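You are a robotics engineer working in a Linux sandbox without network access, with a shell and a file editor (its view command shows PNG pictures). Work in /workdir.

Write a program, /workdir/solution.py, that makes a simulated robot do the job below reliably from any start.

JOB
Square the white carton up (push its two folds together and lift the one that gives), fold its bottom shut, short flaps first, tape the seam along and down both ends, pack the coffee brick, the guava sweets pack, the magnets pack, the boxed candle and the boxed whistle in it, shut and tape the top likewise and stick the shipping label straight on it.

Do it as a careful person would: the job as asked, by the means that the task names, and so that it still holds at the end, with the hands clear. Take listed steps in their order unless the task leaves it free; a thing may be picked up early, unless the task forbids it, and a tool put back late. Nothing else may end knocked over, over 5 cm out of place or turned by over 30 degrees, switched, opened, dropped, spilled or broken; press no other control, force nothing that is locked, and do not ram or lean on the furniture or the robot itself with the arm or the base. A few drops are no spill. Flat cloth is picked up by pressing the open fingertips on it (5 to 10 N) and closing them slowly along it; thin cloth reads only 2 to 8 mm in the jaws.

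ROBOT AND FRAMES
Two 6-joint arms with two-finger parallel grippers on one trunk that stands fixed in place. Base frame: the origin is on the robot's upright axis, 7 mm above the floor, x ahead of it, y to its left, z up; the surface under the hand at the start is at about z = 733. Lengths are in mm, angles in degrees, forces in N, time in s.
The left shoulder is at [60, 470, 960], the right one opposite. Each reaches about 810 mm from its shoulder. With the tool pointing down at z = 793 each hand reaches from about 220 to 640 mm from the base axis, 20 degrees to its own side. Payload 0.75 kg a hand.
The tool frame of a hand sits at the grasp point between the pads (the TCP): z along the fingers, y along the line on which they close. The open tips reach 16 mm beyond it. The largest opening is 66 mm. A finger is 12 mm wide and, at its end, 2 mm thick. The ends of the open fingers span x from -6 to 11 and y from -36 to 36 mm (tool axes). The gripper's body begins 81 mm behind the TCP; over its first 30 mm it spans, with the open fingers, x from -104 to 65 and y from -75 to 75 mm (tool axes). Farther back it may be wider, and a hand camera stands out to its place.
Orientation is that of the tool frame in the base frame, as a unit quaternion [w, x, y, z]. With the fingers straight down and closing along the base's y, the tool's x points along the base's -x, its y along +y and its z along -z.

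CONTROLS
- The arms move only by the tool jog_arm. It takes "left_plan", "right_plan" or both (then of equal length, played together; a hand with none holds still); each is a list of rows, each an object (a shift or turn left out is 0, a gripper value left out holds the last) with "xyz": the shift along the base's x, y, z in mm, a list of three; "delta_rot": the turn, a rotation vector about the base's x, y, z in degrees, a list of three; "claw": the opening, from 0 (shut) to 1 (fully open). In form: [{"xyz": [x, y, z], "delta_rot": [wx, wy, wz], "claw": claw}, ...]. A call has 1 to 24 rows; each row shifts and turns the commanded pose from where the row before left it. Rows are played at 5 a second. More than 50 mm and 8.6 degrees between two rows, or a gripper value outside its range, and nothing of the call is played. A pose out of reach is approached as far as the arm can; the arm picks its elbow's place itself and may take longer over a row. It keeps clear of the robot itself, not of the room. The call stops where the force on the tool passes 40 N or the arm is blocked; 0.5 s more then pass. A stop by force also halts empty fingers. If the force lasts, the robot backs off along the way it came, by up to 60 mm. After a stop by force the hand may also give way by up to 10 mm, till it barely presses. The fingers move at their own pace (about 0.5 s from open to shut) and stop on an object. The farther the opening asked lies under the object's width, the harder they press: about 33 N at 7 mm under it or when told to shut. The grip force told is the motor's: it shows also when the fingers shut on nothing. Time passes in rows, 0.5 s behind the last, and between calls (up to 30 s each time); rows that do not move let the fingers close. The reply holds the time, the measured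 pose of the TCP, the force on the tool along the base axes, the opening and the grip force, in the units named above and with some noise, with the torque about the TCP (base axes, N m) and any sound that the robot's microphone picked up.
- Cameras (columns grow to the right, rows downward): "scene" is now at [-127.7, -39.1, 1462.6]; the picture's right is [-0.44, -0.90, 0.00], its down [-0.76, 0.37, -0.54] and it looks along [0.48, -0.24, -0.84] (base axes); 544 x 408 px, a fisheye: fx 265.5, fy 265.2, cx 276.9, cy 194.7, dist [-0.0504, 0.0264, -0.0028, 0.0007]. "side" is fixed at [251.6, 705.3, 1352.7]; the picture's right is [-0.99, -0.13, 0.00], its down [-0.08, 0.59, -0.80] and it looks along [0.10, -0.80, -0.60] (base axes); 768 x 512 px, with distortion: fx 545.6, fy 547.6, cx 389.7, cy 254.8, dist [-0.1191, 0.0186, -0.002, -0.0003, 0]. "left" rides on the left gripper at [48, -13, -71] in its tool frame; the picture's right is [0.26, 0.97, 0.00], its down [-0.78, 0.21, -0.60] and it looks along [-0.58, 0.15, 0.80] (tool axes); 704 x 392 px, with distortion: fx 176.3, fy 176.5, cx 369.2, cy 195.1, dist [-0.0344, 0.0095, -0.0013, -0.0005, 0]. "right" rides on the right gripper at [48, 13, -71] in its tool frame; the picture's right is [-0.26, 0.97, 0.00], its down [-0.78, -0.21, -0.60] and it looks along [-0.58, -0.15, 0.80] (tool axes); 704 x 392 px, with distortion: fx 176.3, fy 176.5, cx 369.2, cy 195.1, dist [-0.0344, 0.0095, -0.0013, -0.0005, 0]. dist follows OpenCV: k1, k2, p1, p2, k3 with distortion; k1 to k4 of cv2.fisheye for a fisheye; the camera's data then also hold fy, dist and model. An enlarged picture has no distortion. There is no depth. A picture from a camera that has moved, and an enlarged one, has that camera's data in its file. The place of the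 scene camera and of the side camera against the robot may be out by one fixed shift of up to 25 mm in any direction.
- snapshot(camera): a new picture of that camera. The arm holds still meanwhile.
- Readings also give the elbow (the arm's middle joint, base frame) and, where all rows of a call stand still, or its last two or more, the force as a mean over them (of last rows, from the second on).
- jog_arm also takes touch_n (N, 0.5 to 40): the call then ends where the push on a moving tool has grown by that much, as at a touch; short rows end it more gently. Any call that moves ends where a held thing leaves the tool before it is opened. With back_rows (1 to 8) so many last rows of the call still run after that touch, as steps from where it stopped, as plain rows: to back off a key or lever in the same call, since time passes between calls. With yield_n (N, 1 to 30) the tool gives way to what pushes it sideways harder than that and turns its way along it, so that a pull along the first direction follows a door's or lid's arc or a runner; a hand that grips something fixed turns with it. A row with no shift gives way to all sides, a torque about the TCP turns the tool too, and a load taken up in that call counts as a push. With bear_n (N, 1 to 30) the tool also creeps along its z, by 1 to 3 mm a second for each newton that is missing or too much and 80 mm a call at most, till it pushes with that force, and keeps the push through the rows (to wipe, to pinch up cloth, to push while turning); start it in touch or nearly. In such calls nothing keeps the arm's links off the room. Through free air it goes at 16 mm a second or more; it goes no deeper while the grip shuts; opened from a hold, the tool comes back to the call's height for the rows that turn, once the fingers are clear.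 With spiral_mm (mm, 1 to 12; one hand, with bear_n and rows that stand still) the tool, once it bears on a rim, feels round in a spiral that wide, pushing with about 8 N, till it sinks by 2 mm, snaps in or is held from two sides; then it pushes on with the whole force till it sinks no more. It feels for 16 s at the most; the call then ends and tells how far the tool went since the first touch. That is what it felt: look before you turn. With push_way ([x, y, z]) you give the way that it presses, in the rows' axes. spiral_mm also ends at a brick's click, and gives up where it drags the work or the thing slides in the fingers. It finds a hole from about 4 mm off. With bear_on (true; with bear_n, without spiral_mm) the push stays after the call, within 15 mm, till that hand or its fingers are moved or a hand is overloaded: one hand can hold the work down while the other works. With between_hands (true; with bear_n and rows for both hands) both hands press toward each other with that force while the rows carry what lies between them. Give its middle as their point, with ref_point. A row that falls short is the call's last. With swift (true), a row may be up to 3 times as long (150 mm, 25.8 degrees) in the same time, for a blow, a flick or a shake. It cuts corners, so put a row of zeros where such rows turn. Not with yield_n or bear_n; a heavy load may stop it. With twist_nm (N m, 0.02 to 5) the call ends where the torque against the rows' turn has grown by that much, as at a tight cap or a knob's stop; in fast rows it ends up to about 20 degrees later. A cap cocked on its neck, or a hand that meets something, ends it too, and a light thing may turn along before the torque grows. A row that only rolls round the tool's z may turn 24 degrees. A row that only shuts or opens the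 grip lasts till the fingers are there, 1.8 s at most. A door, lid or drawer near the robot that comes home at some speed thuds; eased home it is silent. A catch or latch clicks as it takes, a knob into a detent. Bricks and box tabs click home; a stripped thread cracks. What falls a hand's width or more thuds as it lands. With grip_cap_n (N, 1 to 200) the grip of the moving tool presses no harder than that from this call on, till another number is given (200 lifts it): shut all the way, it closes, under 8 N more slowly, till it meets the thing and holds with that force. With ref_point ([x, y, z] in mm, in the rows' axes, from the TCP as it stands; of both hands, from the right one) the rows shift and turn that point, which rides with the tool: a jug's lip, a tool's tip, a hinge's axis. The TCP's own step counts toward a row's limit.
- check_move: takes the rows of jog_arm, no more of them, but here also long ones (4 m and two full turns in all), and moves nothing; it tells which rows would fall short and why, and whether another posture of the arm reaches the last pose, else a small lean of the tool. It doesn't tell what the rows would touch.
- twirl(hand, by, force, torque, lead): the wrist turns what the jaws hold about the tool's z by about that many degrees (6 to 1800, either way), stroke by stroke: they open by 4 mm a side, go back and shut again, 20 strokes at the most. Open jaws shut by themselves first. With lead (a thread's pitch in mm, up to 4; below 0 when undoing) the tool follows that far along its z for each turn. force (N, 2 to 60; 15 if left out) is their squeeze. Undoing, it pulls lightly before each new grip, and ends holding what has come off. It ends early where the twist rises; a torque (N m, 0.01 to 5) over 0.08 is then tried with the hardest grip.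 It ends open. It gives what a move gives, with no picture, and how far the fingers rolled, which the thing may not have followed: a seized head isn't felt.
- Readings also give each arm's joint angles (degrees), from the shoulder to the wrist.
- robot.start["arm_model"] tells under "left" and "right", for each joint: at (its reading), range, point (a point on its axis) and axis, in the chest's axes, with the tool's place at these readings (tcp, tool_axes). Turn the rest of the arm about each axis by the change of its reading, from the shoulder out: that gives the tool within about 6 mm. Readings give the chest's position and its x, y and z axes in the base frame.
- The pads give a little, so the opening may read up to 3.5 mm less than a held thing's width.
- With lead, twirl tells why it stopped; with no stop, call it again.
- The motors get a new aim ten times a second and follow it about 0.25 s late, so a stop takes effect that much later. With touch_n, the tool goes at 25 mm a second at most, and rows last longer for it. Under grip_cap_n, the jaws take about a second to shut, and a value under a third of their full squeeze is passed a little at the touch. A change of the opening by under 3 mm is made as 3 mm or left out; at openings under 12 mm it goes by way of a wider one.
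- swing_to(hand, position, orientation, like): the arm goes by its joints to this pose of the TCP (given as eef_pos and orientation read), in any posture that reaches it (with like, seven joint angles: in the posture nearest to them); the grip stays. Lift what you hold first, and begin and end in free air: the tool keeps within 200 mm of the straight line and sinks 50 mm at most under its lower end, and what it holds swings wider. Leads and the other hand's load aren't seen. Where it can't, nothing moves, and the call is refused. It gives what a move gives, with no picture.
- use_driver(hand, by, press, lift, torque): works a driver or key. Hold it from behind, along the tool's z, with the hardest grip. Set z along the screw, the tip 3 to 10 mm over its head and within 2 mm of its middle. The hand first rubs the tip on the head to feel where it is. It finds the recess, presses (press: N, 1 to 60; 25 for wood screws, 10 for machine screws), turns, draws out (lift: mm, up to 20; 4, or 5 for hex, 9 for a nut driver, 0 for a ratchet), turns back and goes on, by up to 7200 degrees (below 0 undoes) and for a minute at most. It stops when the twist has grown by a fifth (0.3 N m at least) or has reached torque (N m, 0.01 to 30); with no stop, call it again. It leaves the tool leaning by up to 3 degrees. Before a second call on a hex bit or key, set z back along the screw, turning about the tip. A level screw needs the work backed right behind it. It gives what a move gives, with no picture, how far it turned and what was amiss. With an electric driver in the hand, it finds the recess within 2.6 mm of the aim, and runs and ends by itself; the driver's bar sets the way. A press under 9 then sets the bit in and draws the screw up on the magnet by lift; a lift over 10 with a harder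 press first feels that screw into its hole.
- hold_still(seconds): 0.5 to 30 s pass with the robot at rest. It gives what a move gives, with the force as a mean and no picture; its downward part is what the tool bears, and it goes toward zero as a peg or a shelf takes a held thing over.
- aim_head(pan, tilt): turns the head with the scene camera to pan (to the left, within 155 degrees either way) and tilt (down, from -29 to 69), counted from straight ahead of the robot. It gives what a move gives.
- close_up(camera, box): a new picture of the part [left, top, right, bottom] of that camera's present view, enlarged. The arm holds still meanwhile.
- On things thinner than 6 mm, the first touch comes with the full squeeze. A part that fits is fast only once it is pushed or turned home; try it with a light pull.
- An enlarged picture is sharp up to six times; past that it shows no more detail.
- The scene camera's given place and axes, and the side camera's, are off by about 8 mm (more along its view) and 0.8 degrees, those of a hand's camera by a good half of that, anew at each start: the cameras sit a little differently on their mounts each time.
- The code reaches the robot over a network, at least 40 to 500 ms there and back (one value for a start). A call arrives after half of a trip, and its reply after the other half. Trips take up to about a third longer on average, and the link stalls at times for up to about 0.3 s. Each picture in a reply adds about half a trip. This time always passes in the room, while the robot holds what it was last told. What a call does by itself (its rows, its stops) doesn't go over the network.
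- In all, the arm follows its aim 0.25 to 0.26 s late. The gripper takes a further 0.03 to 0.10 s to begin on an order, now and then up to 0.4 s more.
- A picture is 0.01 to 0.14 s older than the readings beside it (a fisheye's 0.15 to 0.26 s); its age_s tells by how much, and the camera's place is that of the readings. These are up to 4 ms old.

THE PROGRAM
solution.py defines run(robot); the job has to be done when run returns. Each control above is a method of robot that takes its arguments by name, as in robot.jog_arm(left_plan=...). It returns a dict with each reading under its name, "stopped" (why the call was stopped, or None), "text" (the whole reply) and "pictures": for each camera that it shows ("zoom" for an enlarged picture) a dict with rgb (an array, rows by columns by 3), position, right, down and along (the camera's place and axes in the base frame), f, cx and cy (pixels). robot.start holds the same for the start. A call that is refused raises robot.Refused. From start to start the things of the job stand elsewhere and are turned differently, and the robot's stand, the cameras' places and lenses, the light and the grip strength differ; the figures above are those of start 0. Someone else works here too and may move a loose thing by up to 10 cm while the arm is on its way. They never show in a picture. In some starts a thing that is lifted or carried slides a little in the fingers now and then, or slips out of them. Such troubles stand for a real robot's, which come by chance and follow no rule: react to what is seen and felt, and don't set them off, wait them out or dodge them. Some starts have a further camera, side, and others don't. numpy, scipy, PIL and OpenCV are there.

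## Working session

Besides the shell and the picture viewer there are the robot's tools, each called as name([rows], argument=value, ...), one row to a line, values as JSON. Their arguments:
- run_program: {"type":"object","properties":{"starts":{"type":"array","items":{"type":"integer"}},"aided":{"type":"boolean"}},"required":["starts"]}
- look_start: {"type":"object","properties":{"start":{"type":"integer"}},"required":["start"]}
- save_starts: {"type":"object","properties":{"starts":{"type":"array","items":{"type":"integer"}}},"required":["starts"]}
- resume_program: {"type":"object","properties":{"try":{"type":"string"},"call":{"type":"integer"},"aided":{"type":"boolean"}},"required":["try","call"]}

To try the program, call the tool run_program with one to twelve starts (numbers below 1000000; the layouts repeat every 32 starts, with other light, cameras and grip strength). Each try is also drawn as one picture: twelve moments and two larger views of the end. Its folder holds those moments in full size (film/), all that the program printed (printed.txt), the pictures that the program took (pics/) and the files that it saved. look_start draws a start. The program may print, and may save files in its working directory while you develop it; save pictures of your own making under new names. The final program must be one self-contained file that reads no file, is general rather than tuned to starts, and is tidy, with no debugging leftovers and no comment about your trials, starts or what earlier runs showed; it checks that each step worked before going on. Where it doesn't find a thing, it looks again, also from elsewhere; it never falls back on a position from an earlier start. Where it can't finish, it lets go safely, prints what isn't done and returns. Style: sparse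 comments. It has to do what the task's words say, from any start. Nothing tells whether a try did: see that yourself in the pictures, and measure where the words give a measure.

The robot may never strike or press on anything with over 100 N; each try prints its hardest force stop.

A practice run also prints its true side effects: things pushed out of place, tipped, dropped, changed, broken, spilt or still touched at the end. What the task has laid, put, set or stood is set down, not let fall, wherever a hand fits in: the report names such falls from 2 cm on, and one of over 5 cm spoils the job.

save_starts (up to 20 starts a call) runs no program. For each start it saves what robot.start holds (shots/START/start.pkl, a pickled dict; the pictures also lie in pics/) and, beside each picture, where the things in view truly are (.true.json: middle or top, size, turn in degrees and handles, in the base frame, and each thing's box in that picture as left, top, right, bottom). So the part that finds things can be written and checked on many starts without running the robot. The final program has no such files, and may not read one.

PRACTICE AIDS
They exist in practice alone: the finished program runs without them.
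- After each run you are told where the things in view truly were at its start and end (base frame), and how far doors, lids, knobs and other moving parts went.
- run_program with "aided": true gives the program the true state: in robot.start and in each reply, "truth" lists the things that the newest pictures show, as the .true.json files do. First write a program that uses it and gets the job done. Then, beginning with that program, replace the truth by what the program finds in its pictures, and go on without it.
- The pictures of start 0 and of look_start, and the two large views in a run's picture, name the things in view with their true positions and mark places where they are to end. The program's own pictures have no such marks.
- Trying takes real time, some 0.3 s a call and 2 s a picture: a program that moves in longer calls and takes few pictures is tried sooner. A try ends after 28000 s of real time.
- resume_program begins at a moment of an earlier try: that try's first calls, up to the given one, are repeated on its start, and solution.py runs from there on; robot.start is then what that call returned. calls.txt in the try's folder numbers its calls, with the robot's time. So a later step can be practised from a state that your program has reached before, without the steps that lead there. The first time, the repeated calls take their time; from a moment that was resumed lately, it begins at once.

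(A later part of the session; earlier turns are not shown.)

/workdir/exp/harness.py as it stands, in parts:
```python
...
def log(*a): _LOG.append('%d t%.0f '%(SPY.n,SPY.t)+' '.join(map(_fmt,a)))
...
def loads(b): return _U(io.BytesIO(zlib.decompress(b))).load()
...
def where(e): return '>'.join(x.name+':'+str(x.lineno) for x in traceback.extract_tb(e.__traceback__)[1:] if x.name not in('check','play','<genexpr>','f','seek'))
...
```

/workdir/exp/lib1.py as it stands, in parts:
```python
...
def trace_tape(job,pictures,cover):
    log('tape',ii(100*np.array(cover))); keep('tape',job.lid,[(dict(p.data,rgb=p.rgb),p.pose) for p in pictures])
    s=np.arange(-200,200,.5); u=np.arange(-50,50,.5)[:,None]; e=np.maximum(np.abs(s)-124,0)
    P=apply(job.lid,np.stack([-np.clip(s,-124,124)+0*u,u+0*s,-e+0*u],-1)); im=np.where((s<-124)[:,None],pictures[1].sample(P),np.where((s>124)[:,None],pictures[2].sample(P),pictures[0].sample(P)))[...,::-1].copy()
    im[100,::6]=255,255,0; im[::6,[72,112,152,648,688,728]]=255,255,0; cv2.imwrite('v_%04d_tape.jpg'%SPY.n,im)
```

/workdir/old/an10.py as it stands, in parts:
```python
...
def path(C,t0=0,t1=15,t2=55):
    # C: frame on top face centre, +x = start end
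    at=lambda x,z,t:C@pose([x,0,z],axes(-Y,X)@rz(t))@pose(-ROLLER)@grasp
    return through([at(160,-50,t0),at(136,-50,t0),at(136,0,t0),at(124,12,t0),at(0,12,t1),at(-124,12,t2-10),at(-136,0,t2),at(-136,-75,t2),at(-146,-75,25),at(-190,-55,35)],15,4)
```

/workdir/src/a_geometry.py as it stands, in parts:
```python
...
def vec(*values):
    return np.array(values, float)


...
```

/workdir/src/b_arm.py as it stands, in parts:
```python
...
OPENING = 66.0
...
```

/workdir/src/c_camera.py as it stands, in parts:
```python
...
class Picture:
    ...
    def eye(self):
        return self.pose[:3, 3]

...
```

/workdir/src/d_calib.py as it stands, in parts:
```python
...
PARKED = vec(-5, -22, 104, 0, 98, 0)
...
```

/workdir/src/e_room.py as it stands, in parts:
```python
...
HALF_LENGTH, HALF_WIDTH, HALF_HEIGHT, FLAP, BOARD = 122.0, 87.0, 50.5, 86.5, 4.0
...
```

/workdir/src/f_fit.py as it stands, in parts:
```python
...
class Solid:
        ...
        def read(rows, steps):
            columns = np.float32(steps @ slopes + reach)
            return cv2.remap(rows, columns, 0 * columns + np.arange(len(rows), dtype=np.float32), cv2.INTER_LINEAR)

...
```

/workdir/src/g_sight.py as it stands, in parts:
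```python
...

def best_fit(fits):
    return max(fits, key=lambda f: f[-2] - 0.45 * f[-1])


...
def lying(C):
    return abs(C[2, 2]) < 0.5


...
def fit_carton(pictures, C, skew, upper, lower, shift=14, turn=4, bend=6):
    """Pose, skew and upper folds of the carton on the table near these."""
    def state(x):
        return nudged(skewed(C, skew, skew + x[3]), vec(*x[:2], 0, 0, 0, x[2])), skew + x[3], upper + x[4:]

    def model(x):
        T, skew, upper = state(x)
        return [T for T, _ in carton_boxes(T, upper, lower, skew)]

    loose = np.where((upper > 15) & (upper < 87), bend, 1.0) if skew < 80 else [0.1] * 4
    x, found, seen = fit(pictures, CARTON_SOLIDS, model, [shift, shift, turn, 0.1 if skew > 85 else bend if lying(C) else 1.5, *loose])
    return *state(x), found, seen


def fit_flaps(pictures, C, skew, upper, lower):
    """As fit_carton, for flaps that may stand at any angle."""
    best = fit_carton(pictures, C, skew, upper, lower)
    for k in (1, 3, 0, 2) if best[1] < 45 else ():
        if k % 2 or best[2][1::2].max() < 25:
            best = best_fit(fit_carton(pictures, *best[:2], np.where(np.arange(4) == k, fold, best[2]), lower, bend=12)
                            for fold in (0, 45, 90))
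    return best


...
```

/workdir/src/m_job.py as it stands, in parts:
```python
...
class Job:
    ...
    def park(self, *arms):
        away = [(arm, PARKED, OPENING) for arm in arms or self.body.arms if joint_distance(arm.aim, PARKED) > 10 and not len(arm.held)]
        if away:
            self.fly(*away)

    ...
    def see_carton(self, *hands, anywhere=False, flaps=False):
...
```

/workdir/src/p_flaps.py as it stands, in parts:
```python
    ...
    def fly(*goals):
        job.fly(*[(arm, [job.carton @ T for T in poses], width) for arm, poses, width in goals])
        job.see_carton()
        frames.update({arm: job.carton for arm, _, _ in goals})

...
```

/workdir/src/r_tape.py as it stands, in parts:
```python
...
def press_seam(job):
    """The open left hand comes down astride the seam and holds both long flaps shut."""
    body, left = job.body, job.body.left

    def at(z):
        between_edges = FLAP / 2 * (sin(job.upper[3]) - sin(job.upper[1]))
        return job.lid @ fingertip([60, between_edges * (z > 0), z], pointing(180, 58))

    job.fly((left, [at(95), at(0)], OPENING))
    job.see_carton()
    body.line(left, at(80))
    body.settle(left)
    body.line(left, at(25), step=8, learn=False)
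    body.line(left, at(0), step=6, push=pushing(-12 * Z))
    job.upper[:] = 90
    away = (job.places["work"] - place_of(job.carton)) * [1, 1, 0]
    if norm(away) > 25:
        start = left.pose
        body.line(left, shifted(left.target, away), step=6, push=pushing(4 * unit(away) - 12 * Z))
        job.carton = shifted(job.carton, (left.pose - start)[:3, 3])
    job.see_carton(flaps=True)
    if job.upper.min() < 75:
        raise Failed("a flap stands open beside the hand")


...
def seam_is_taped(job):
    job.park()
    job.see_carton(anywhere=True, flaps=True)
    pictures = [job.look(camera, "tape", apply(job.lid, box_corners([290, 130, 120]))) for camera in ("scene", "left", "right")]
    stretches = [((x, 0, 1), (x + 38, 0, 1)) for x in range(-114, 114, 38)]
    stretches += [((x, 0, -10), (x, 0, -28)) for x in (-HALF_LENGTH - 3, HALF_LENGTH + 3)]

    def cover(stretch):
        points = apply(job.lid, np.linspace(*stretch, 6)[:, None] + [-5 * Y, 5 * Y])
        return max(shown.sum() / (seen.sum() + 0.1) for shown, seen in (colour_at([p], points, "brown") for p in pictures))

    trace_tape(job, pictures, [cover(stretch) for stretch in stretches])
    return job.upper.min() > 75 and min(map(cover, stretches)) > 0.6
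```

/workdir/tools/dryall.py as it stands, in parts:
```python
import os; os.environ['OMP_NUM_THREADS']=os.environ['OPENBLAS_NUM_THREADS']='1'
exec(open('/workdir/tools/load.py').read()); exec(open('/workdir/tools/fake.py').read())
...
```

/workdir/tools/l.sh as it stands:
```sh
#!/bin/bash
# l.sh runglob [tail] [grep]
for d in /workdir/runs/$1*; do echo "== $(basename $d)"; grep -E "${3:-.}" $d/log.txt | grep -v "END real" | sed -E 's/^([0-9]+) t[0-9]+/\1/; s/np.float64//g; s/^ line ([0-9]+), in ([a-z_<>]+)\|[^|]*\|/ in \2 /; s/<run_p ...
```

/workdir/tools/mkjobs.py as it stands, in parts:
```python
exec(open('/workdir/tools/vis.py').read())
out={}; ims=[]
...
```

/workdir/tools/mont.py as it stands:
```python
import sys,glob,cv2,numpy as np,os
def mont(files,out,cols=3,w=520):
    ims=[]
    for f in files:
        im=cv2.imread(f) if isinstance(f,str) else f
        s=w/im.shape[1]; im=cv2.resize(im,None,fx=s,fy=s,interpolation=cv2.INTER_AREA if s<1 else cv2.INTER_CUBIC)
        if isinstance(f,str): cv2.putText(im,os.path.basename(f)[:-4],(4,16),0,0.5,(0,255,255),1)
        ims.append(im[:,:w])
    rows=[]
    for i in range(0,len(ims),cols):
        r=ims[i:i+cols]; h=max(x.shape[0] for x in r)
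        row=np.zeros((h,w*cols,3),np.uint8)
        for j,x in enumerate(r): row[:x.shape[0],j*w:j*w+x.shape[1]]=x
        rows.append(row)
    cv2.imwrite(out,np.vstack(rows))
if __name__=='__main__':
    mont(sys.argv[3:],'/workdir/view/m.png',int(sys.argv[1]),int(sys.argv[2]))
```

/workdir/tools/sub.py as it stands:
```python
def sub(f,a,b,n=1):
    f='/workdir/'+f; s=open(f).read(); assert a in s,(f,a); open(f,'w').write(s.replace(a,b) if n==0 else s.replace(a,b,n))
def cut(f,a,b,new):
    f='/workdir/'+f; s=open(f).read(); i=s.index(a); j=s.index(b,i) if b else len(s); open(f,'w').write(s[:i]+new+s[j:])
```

View /workdir/view/m.png

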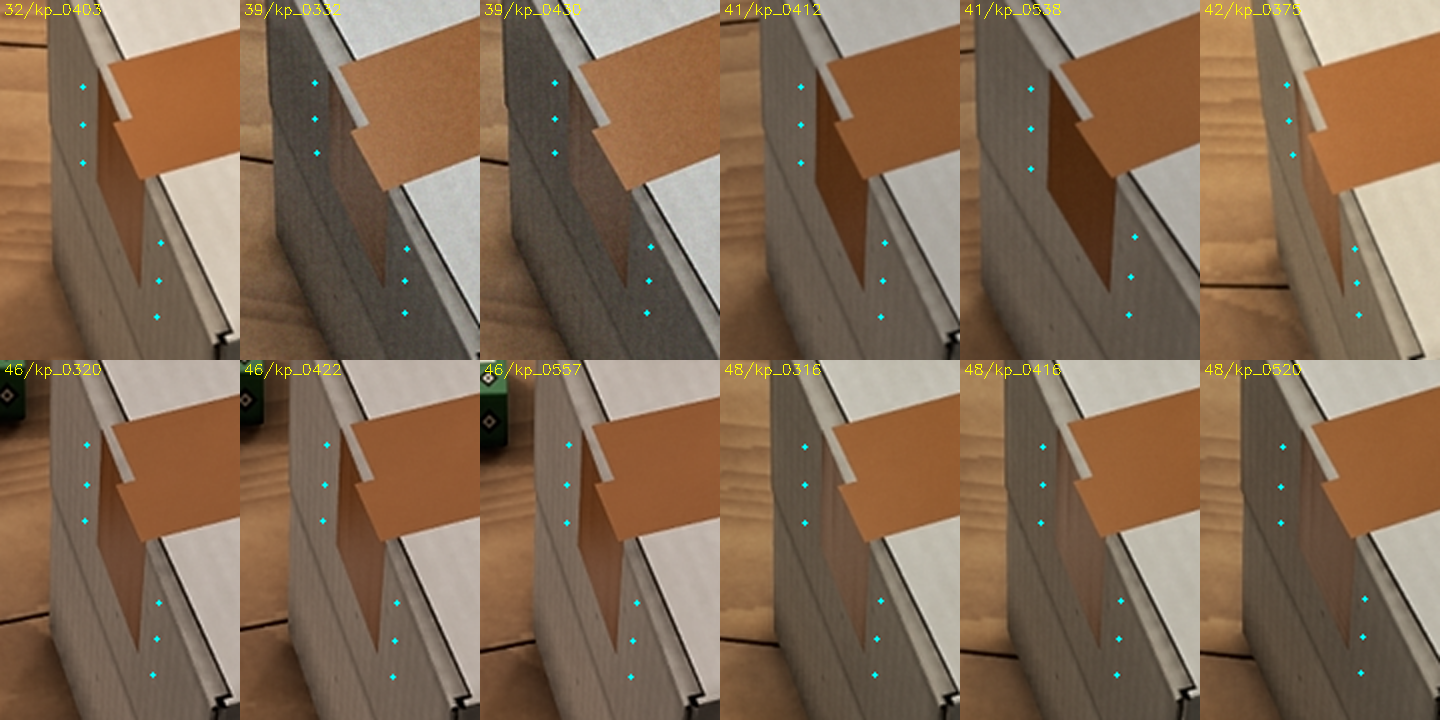

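```bash
cd /workdir && for s in 36 40 41 42 43 46 48; do grep -B1 -hE "TROUBLE (a short|a flap|the long)| tape \(" runs/090_start$s/log.txt | grep see_carton | head -3 | sed -E "s/^([0-9]+) t[0-9]+ see_carton/$s \1/; s/ at .*skew/ /; s/ T\[.*//"; done; d=runs/090_start; python3 tools/mont.py 3 500 ${d}36/o_0111_0.jpg ${d}42/o_0431_0.jpg ${d}46/o_0317_0.jpg
```

```text
36 111 85/107  4 (90 -1 36 1) W88 B[95 100 0 0]
36 151 93/117  4 (42 -1 90 0) W88 B[95 97 0 -1]
36 191 100/120  4 (42 0 90 0) W88 B[96 97 0 0]
40 235 96/119  3 (90 -1 36 -1) W88 B[96 100 0 -1]
40 274 101/131  3 (39 -1 90 -1) W88 B[95 98 0 0]
41 219 104/122  4 (40 -1 37 1) W88 B[93 99 0 0]
41 259 112/125  4 (42 -2 90 1) W88 B[94 97 0 -1]
41 409 130/149  4 (90 49 90 90) W88 B[90? 90 90 90]
42 372 100/118  2 (91 51 90 90) W88 B[90? 90 90 90]
42 431 96/137  3 (90 58 89 42) W88 B[90 90 90 90]
42 450 90/133  3 (90 58 90 42) W88 B[90 90 90 90]
43 189 100/119  4 (40 -2 37 1) W88 B[93 100 0 0]
43 259 107/128  4 (44 -1 90 1) W88 B[93 97 0 -1]
43 329 107/125  4 (41 -1 90 1) W88 B[95 98 0 0]
46 154 95/118  4 (38 -1 90 0) W88 B[94 100 0 -1]
46 317 123/139  4 (90 55 90 90) W88 B[90? 90 90 90]
46 419 120/138  4 (89 57 90 90) W88 B[90? 90 90 90]
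48 126 97/111  4 (90 -1 35 2) W88 B[94 100 0 0]
48 165 96/116  4 (91 -1 35 1) W88 B[93 97 0 -1]
48 313 120/147  5 (89 41 90 90) W88 B[90? 90 90 90]
```

View /workdir/view/m.png

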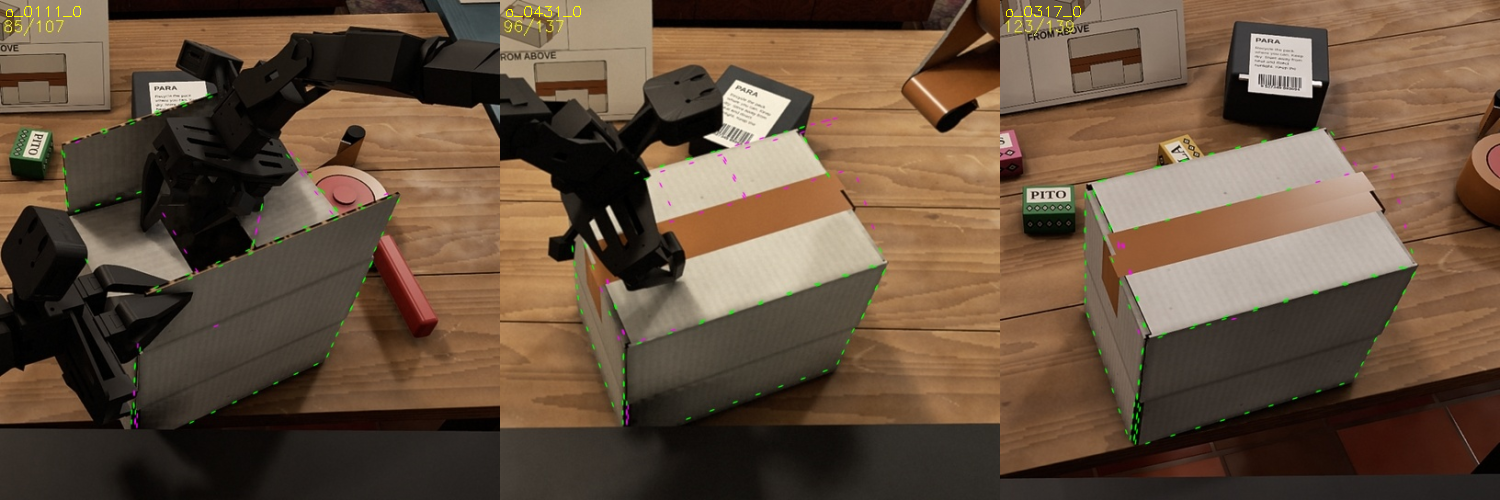

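```bash
cd /workdir && cat > /tmp/a.py <<'E'
import os; os.environ['OMP_NUM_THREADS']=os.environ['OPENBLAS_NUM_THREADS']='1'
exec(open('/workdir/tools/vis.py').read())
import multiprocessing
exec(open('/workdir/src/g_sight.py').read().replace('(upper > 15) & (upper < 87)','(upper > 15) & (np.abs(upper - 90) > 3)'))
def one(f):
    global SPY
    class S: n=t=0
    SPY=S(); (before,looks),T=loads(open(f,'rb').read()); job,m,a,k=loads(before)
    if not k.get('flaps') or job.carton is None or job.skew>45 or lying(job.carton) or len(looks)>1: return
    n=int(f.split('kp_')[1][:4]); l=[x for x in open(os.path.dirname(f)+'/log.txt') if x.startswith('%d t'%n) and 'see_carton' in x and 'B[' in x]
    if not l: return
    t=vec(*[float(v.strip('?')) for v in l[0].split('B[')[1].split(']')[0].split()])[[0,2,1,3]]
    c,p=looks[0]; p.balanced=np.float32(p.rgb*job.body.balance[c])
    base=fit_carton([p],job.carton,job.skew,t,job.lower); out=[]
    for k in range(4):
        if k%2==0 and t[1::2].max()>25: continue
        for fold in (0,45,90 if k%2 else 95):
            if abs(fold-t[k])<25: continue
            r=fit_carton([p],*base[:2],np.where(np.arange(4)==k,fold,base[2]),job.lower,bend=12)
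            if abs(r[2][k]-t[k])>15: out.append((f[23:33],k,int(t[k]),int(r[2][k]),r[3]-base[3],r[4]-base[4]))
    return out
with multiprocessing.Pool(2) as P: R=[x for r in P.map(one,sorted(glob.glob('/workdir/runs/090*/kp_*see_carton.pkl')),4) if r for x in r]
pickle.dump(R,open('/tmp/R.pkl','wb'))
import collections
G=collections.defaultdict(list)
for f,k,t,r,df,ds in R: G[k,45*round(t/45),45*round(r/45)].append((df,ds))
for key in sorted(G):
    a=np.array(G[key]); print(key,len(a),*['w%.2f: med %.0f max %.0f;'%(w,np.median(a@[1,-w]),(a@[1,-w]).max()) for w in(.45,.7,.85)])
E
time python3 /tmp/a.py
```

```text
(0, 45, 0) 36 w0.45: med -25 max -16; w0.70: med -22 max -13; w0.85: med -20 max -12;
(0, 45, 90) 36 w0.45: med -8 max 0; w0.70: med -5 max 3; w0.85: med -3 max 4;
(0, 90, 0) 29 w0.45: med -12 max -7; w0.70: med -12 max -8; w0.85: med -12 max -8;
(0, 90, 45) 29 w0.45: med -2 max 2; w0.70: med -5 max -1; w0.85: med -6 max -2;
(1, 0, 45) 65 w0.45: med -36 max -22; w0.70: med -39 max -23; w0.85: med -41 max -22;
(1, 0, 90) 65 w0.45: med -28 max -18; w0.70: med -30 max -20; w0.85: med -31 max -21;
(1, 45, 0) 20 w0.45: med -30 max -11; w0.70: med -28 max -9; w0.85: med -27 max -8;
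(1, 45, 90) 20 w0.45: med -23 max -7; w0.70: med -24 max -7; w0.85: med -24 max -6;
(1, 90, 0) 67 w0.45: med -20 max -12; w0.70: med -25 max -15; w0.85: med -27 max -16;
(1, 90, 45) 67 w0.45: med 1 max 7; w0.70: med -2 max 5; w0.85: med -3 max 4;
(2, 90, 0) 65 w0.45: med -13 max -5; w0.70: med -13 max -6; w0.85: med -14 max -7;
(2, 90, 45) 65 w0.45: med -7 max -0; w0.70: med -8 max -2; w0.85: med -9 max -2;
(3, 0, 45) 65 w0.45: med -10 max -3; w0.70: med -11 max -2; w0.85: med -11 max -2;
(3, 0, 90) 65 w0.45: med -23 max -10; w0.70: med -22 max -9; w0.85: med -22 max -8;
(3, 45, 0) 20 w0.45: med -20 max -5; w0.70: med -19 max -5; w0.85: med -18 max -4;
(3, 45, 90) 20 w0.45: med -8 max -1; w0.70: med -4 max 2; w0.85: med -1 max 5;
(3, 90, 0) 67 w0.45: med -23 max -5; w0.70: med -31 max -9; w0.85: med -35 max -11;
(3, 90, 45) 67 w0.45: med -13 max -2; w0.70: med -22 max -9; w0.85: med -28 max -14;
real	0m46.264s
user	1m28.415s
sys	0m0.834s
```

```bash
cd /workdir && cat > /tmp/e.py <<'E'
exec(open('/workdir/tools/sub.py').read())
sub('src/g_sight.py','(upper > 15) & (upper < 87)','(upper > 15) & (np.abs(upper - 90) > 3)')
cut('src/g_sight.py','    for k in (1, 3, 0, 2) if','    return best\n','''    for k, proof in ((1, 8), (3, 3), (0, 3), (2, 3)) if best[1] < 45 else ():
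        if k % 2 or best[2][1::2].max() < 25:
            other = best_fit(fit_carton(pictures, *best[:2], np.where(np.arange(4) == k, fold, best[2]), lower, bend=12)
                             for fold in (0, 45, 90 if k % 2 else 95))
            best = other if merit(other) > merit(best) + proof else best
''')
sub('src/g_sight.py','''def best_fit(fits):
    return max(fits, key=lambda f: f[-2] - 0.45 * f[-1])
''','''def merit(fit):
    *_, found, seen = fit
    return found - 0.45 * seen


best_fit = partial(max, key=merit)
''')
sub('src/r_tape.py','''    job.park()
    job.see_carton(anywhere=True, flaps=True)
''','''    job.upper[:] = 90
    job.fly((job.body.left, PARKED + 50 * np.eye(6)[0], OPENING), (job.body.right, PARKED, OPENING))
    job.see_carton()
''')
sub('src/r_tape.py','((x, 0, -10), (x, 0, -28)) for x in (-HALF_LENGTH - 3, HALF_LENGTH + 3)]','((x, 0, z), (x, 0, z - 18)) for x in (-HALF_LENGTH - 4, HALF_LENGTH + 4) for z in (-12, -32)]')
sub('src/r_tape.py','[-5 * Y, 5 * Y]','[-10 * Y, 10 * Y]')
sub('src/r_tape.py','job.upper.min() > 75 and min(map','min(map')
E
python3 /tmp/e.py; sed -i 's/pictures\[1\].sample(P),np.where((s>124)\[:,None\],pictures\[2\]/pictures[1].sample(P),np.where((s>124)[:,None],pictures[2]/' exp/lib1.py
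W=150 tools/l.sh 090_start40 900 | awk '$1>=340 && $1<=547' | grep -vE "see_thing|see_label" | head -50;  W=150 tools/l.sh 090_start47 900 | awk '$1>=318 && $1<=360' | grep -vE "see_thing|see_label"
```

```text
340 see_gun 136/151 ?
340 easiest right (12,) 14.19 (-26 -10 117 -160 -80 -20) 
354 see_held_gun 100/113 roller err (0 -5 5) slid (1 3 -1 3 -10 -1) 21.70
362 see_held_gun 71/81 roller err (-3 1 7) slid (1 8 1 2 4 0) 21.70
368 deep 15.40 (1 0 4)
372 TEXT ['heard: thud', 'stopped in row 22 (right hand): the held thing left the tool; the commanded pose is now the measured one']
372 TROUBLE a move was stopped: stopped in row 22 (right hand): the held thing left the tool; the commanded pose is now the measured one tape_seam:227
378 see_carton 148/166 at (366 -118 108) err (1 -1 1 0) skew 3 (90 45 88 47) W88 B[89 89 46 47] T[0? 0? 0? 2?]
382 see_carton 143/166 at (366 -118 108) err (-1 6 1 0) skew 3 (90 46 89 47) W88? B[89? 89 46 47] T[0? 0? 0? 2?]
400 see_gun 45/108! 61/155! 44/146! 93/241! 97/288! 70/305! FAILED
410 see_carton 140/161 at (366 -118 108) err (1 -1 1 0) skew 3 (90 45 89 47) W88 B[89 89 46 47] T[0 2? 0? 2?]
415 see_carton 105/122 at (367 -119 109) err (1 -2 1 1) skew 3 (90 89 90 90) W88 B[90 90 90 90] T[0 2? -1 2?]
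416 aim (-161 0 -48) read (-162 0 -49) ? (-314 -74 -55) F (0 0 4) 66.10 (-1 2 -1)
419 see_held_gun 0/113! FAILED
420 aim (-138 0 -48) read (-137 -1 -46) ? (-314 -77 -56) F (-1 -6 -2) 66.10 (-1 2 -1)
421 aim (-128 0 -8) read (-111 3 -1) ? (-316 -66 -51) F (1 0 -5) 66.10 (-1 2 -1)
422 aim (-156 0 -48) read (-156 -1 -47) ? (-314 -75 -55) F (0 0 4) 66.10 (-1 2 -1)
423 aim (-138 0 -48) read (-138 1 -47) ? (-314 -75 -55) F (-1 -7 -3) 66.10 (-1 2 -1)
424 aim (-128 0 -8) read (-104 4 2) ? (-316 -62 -49) F (1 -1 -5) 66.10 (-1 2 -1)
425 aim (-156 0 -48) read (-155 0 -46) ? (-314 -75 -55) F (0 -1 4) 66.10 (0 2 -1)
426 aim (-138 0 -48) read (-137 1 -46) ? (-314 -75 -55) F (-1 -6 -3) 66.10 (0 2 -1)
427 aim (-128 0 -8) read (-97 6 4) ? (-317 -58 -48) F (1 -1 -6) 66.10 (0 2 -1)
428 aim (-156 0 -48) read (-156 0 -46) ? (-314 -76 -55) F (-1 0 3) 66.10 (0 2 -1)
428 TROUBLE the tape does not stick to the carton tape_seam:2270>lay_tape:1908
434 see_carton 130/143 at (359 -96 109) err (0 -1 1 0) skew 3 (90 53 90 57) W88 B[89 89 54 57] T[0 2? -1? 2?]
439 see_carton 135/151 at (360 -96 109) err (1 -1 1 0) skew 3 (90 53 89 53) W88 B[89? 89 53 53] T[0? 1 -1? 2?]
457 see_gun 44/108! 60/155! 43/144! 92/241! 104/295! 53/295! FAILED
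467 see_carton 125/148 at (360 -96 109) err (0 -1 1 0) skew 3 (90 53 89 53) W88 B[89 89 53 53] T[0 1? -1? 2?]
472 see_carton 114/124 at (369 -139 110) err (2 -2 1 1) skew 3 (90 89 90 90) W88 B[90 90 90 90] T[0 1? 0 2?]
473 aim (-161 0 -48) read (-162 0 -50) ? (-295 -76 -55) F (-1 -1 4) 66.10 (-2 2 -1)
477 see_held_gun 0/105! FAILED
478 aim (-138 0 -48) read (-140 0 -45) ? (-296 -74 -54) F (-2 -6 -3) 66.10 (-2 2 -1)
479 aim (-128 0 -8) read (-113 2 -1) ? (-297 -64 -49) F (0 0 -5) 66.10 (-2 2 -1)
480 aim (-156 0 -48) read (-158 1 -47) ? (-296 -74 -54) F (0 0 4) 66.10 (-2 2 -1)
481 aim (-138 0 -48) read (-139 1 -46) ? (-295 -75 -54) F (-2 -7 -3) 66.10 (-2 2 -1)
482 aim (-128 0 -8) read (-104 4 2) ? (-298 -60 -48) F (0 -1 -4) 66.10 (-2 2 -1)
483 aim (-156 0 -48) read (-159 1 -47) ? (-295 -75 -54) F (0 0 4) 66.10 (-2 2 -1)
484 aim (-138 0 -48) read (-139 1 -47) ? (-296 -74 -54) F (-2 -6 -2) 66.10 (-2 2 -1)
485 aim (-128 0 -8) read (-97 5 5) ? (-298 -56 -47) F (1 0 -5) 66.10 (-2 2 -1)
486 aim (-156 0 -48) read (-158 1 -47) ? (-296 -74 -54) F (0 0 4) 66.10 (-2 2 -1)
486 TROUBLE the tape does not stick to the carton tape_seam:2270>lay_tape:1908
492 see_carton 119/131 at (361 -118 110) err (1 -1 1 0) skew 3 (89 53 90 90) W88 B[89 89 54 56] T[0 1? 0? 2?]
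497 see_carton 140/158 at (360 -118 110) err (1 -1 1 0) skew 3 (89 53 90 53) W88 B[89? 89 53 53] T[0? 1 0? 2?]
515 see_gun 45/108! 60/155! 46/144! 92/241! 67/312! 95/296! FAILED
525 see_carton 132/154 at (361 -118 110) err (1 -1 1 0) skew 3 (89 53 89 54) W88 B[89 89 53 53] T[0 1? 0? 2?]
533 see_carton 116/124 at (361 -118 110) err (2 -2 1 1) skew 3 (90 89 90 90) W88 B[90 90 90 90] T[0 1? 1 2?]
534 aim (-161 0 -48) read (-161 1 -50) ? (-318 -70 -52) F (-1 1 3) 66.10 (-2 2 -1)
538 see_held_gun 0/107! FAILED
539 aim (-138 0 -48) read (-139 0 -45) ? (-318 -71 -53) F (-2 -6 -3) 66.10 (-2 2 -1)
540 aim (-128 0 -8) read (-111 2 1) ? (-320 -60 -49) F (-1 0 -6) 66.10 (-2 2 -1)
318 TEXT ['heard: rip']
318 aim (120 0 12) read (115 5 10) true (120 7 11) F (-6 4 2) 15.50 (-1 3 0)
320 aim (144 0 -4) read (143 5 -3) true (150 10 -6) F (0 0 -3) 15.50 (-1 3 0)
324 see_held_gun 89/109 roller err (4 -3 0) slid (1 8 -5 0 -1 -1) 15.50
325 aim (138 0 -4) read (138 -2 -8) true (142 0 -8) F (10 -4 -5) 15.50 (-1 3 0)
326 TEXT ['heard: rip, rip']
326 aim (128 0 -36) read (127 -1 -34) true (135 5 -37) F (5 -1 -1) 15.60 (9 0 5)
327 TEXT ['heard: rip, snap']
327 aim (128 0 -36) read (130 0 -41) true (138 5 -43) F (14 -4 -6) 15.60 (9 0 5)
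328 aim (161 0 70) read (165 -1 67) true (172 1 69) F (1 0 -7) 15.50 (9 0 5)
329 easiest right (0, -12) 13.07 (6 9 100 158 -68 -4) 
332 TEXT ['stopped in row 17 (right hand): the held thing left the tool; the commanded pose is now the measured one']
332 TROUBLE a move was stopped: stopped in row 17 (right hand): the held thing left the tool; the commanded pose is now the measured one tape_seam:227
338 see_carton 27/136! FAILED
356 see_carton 22/141! 55/159! 34/161! 52/267! 48/276! FAILED
```

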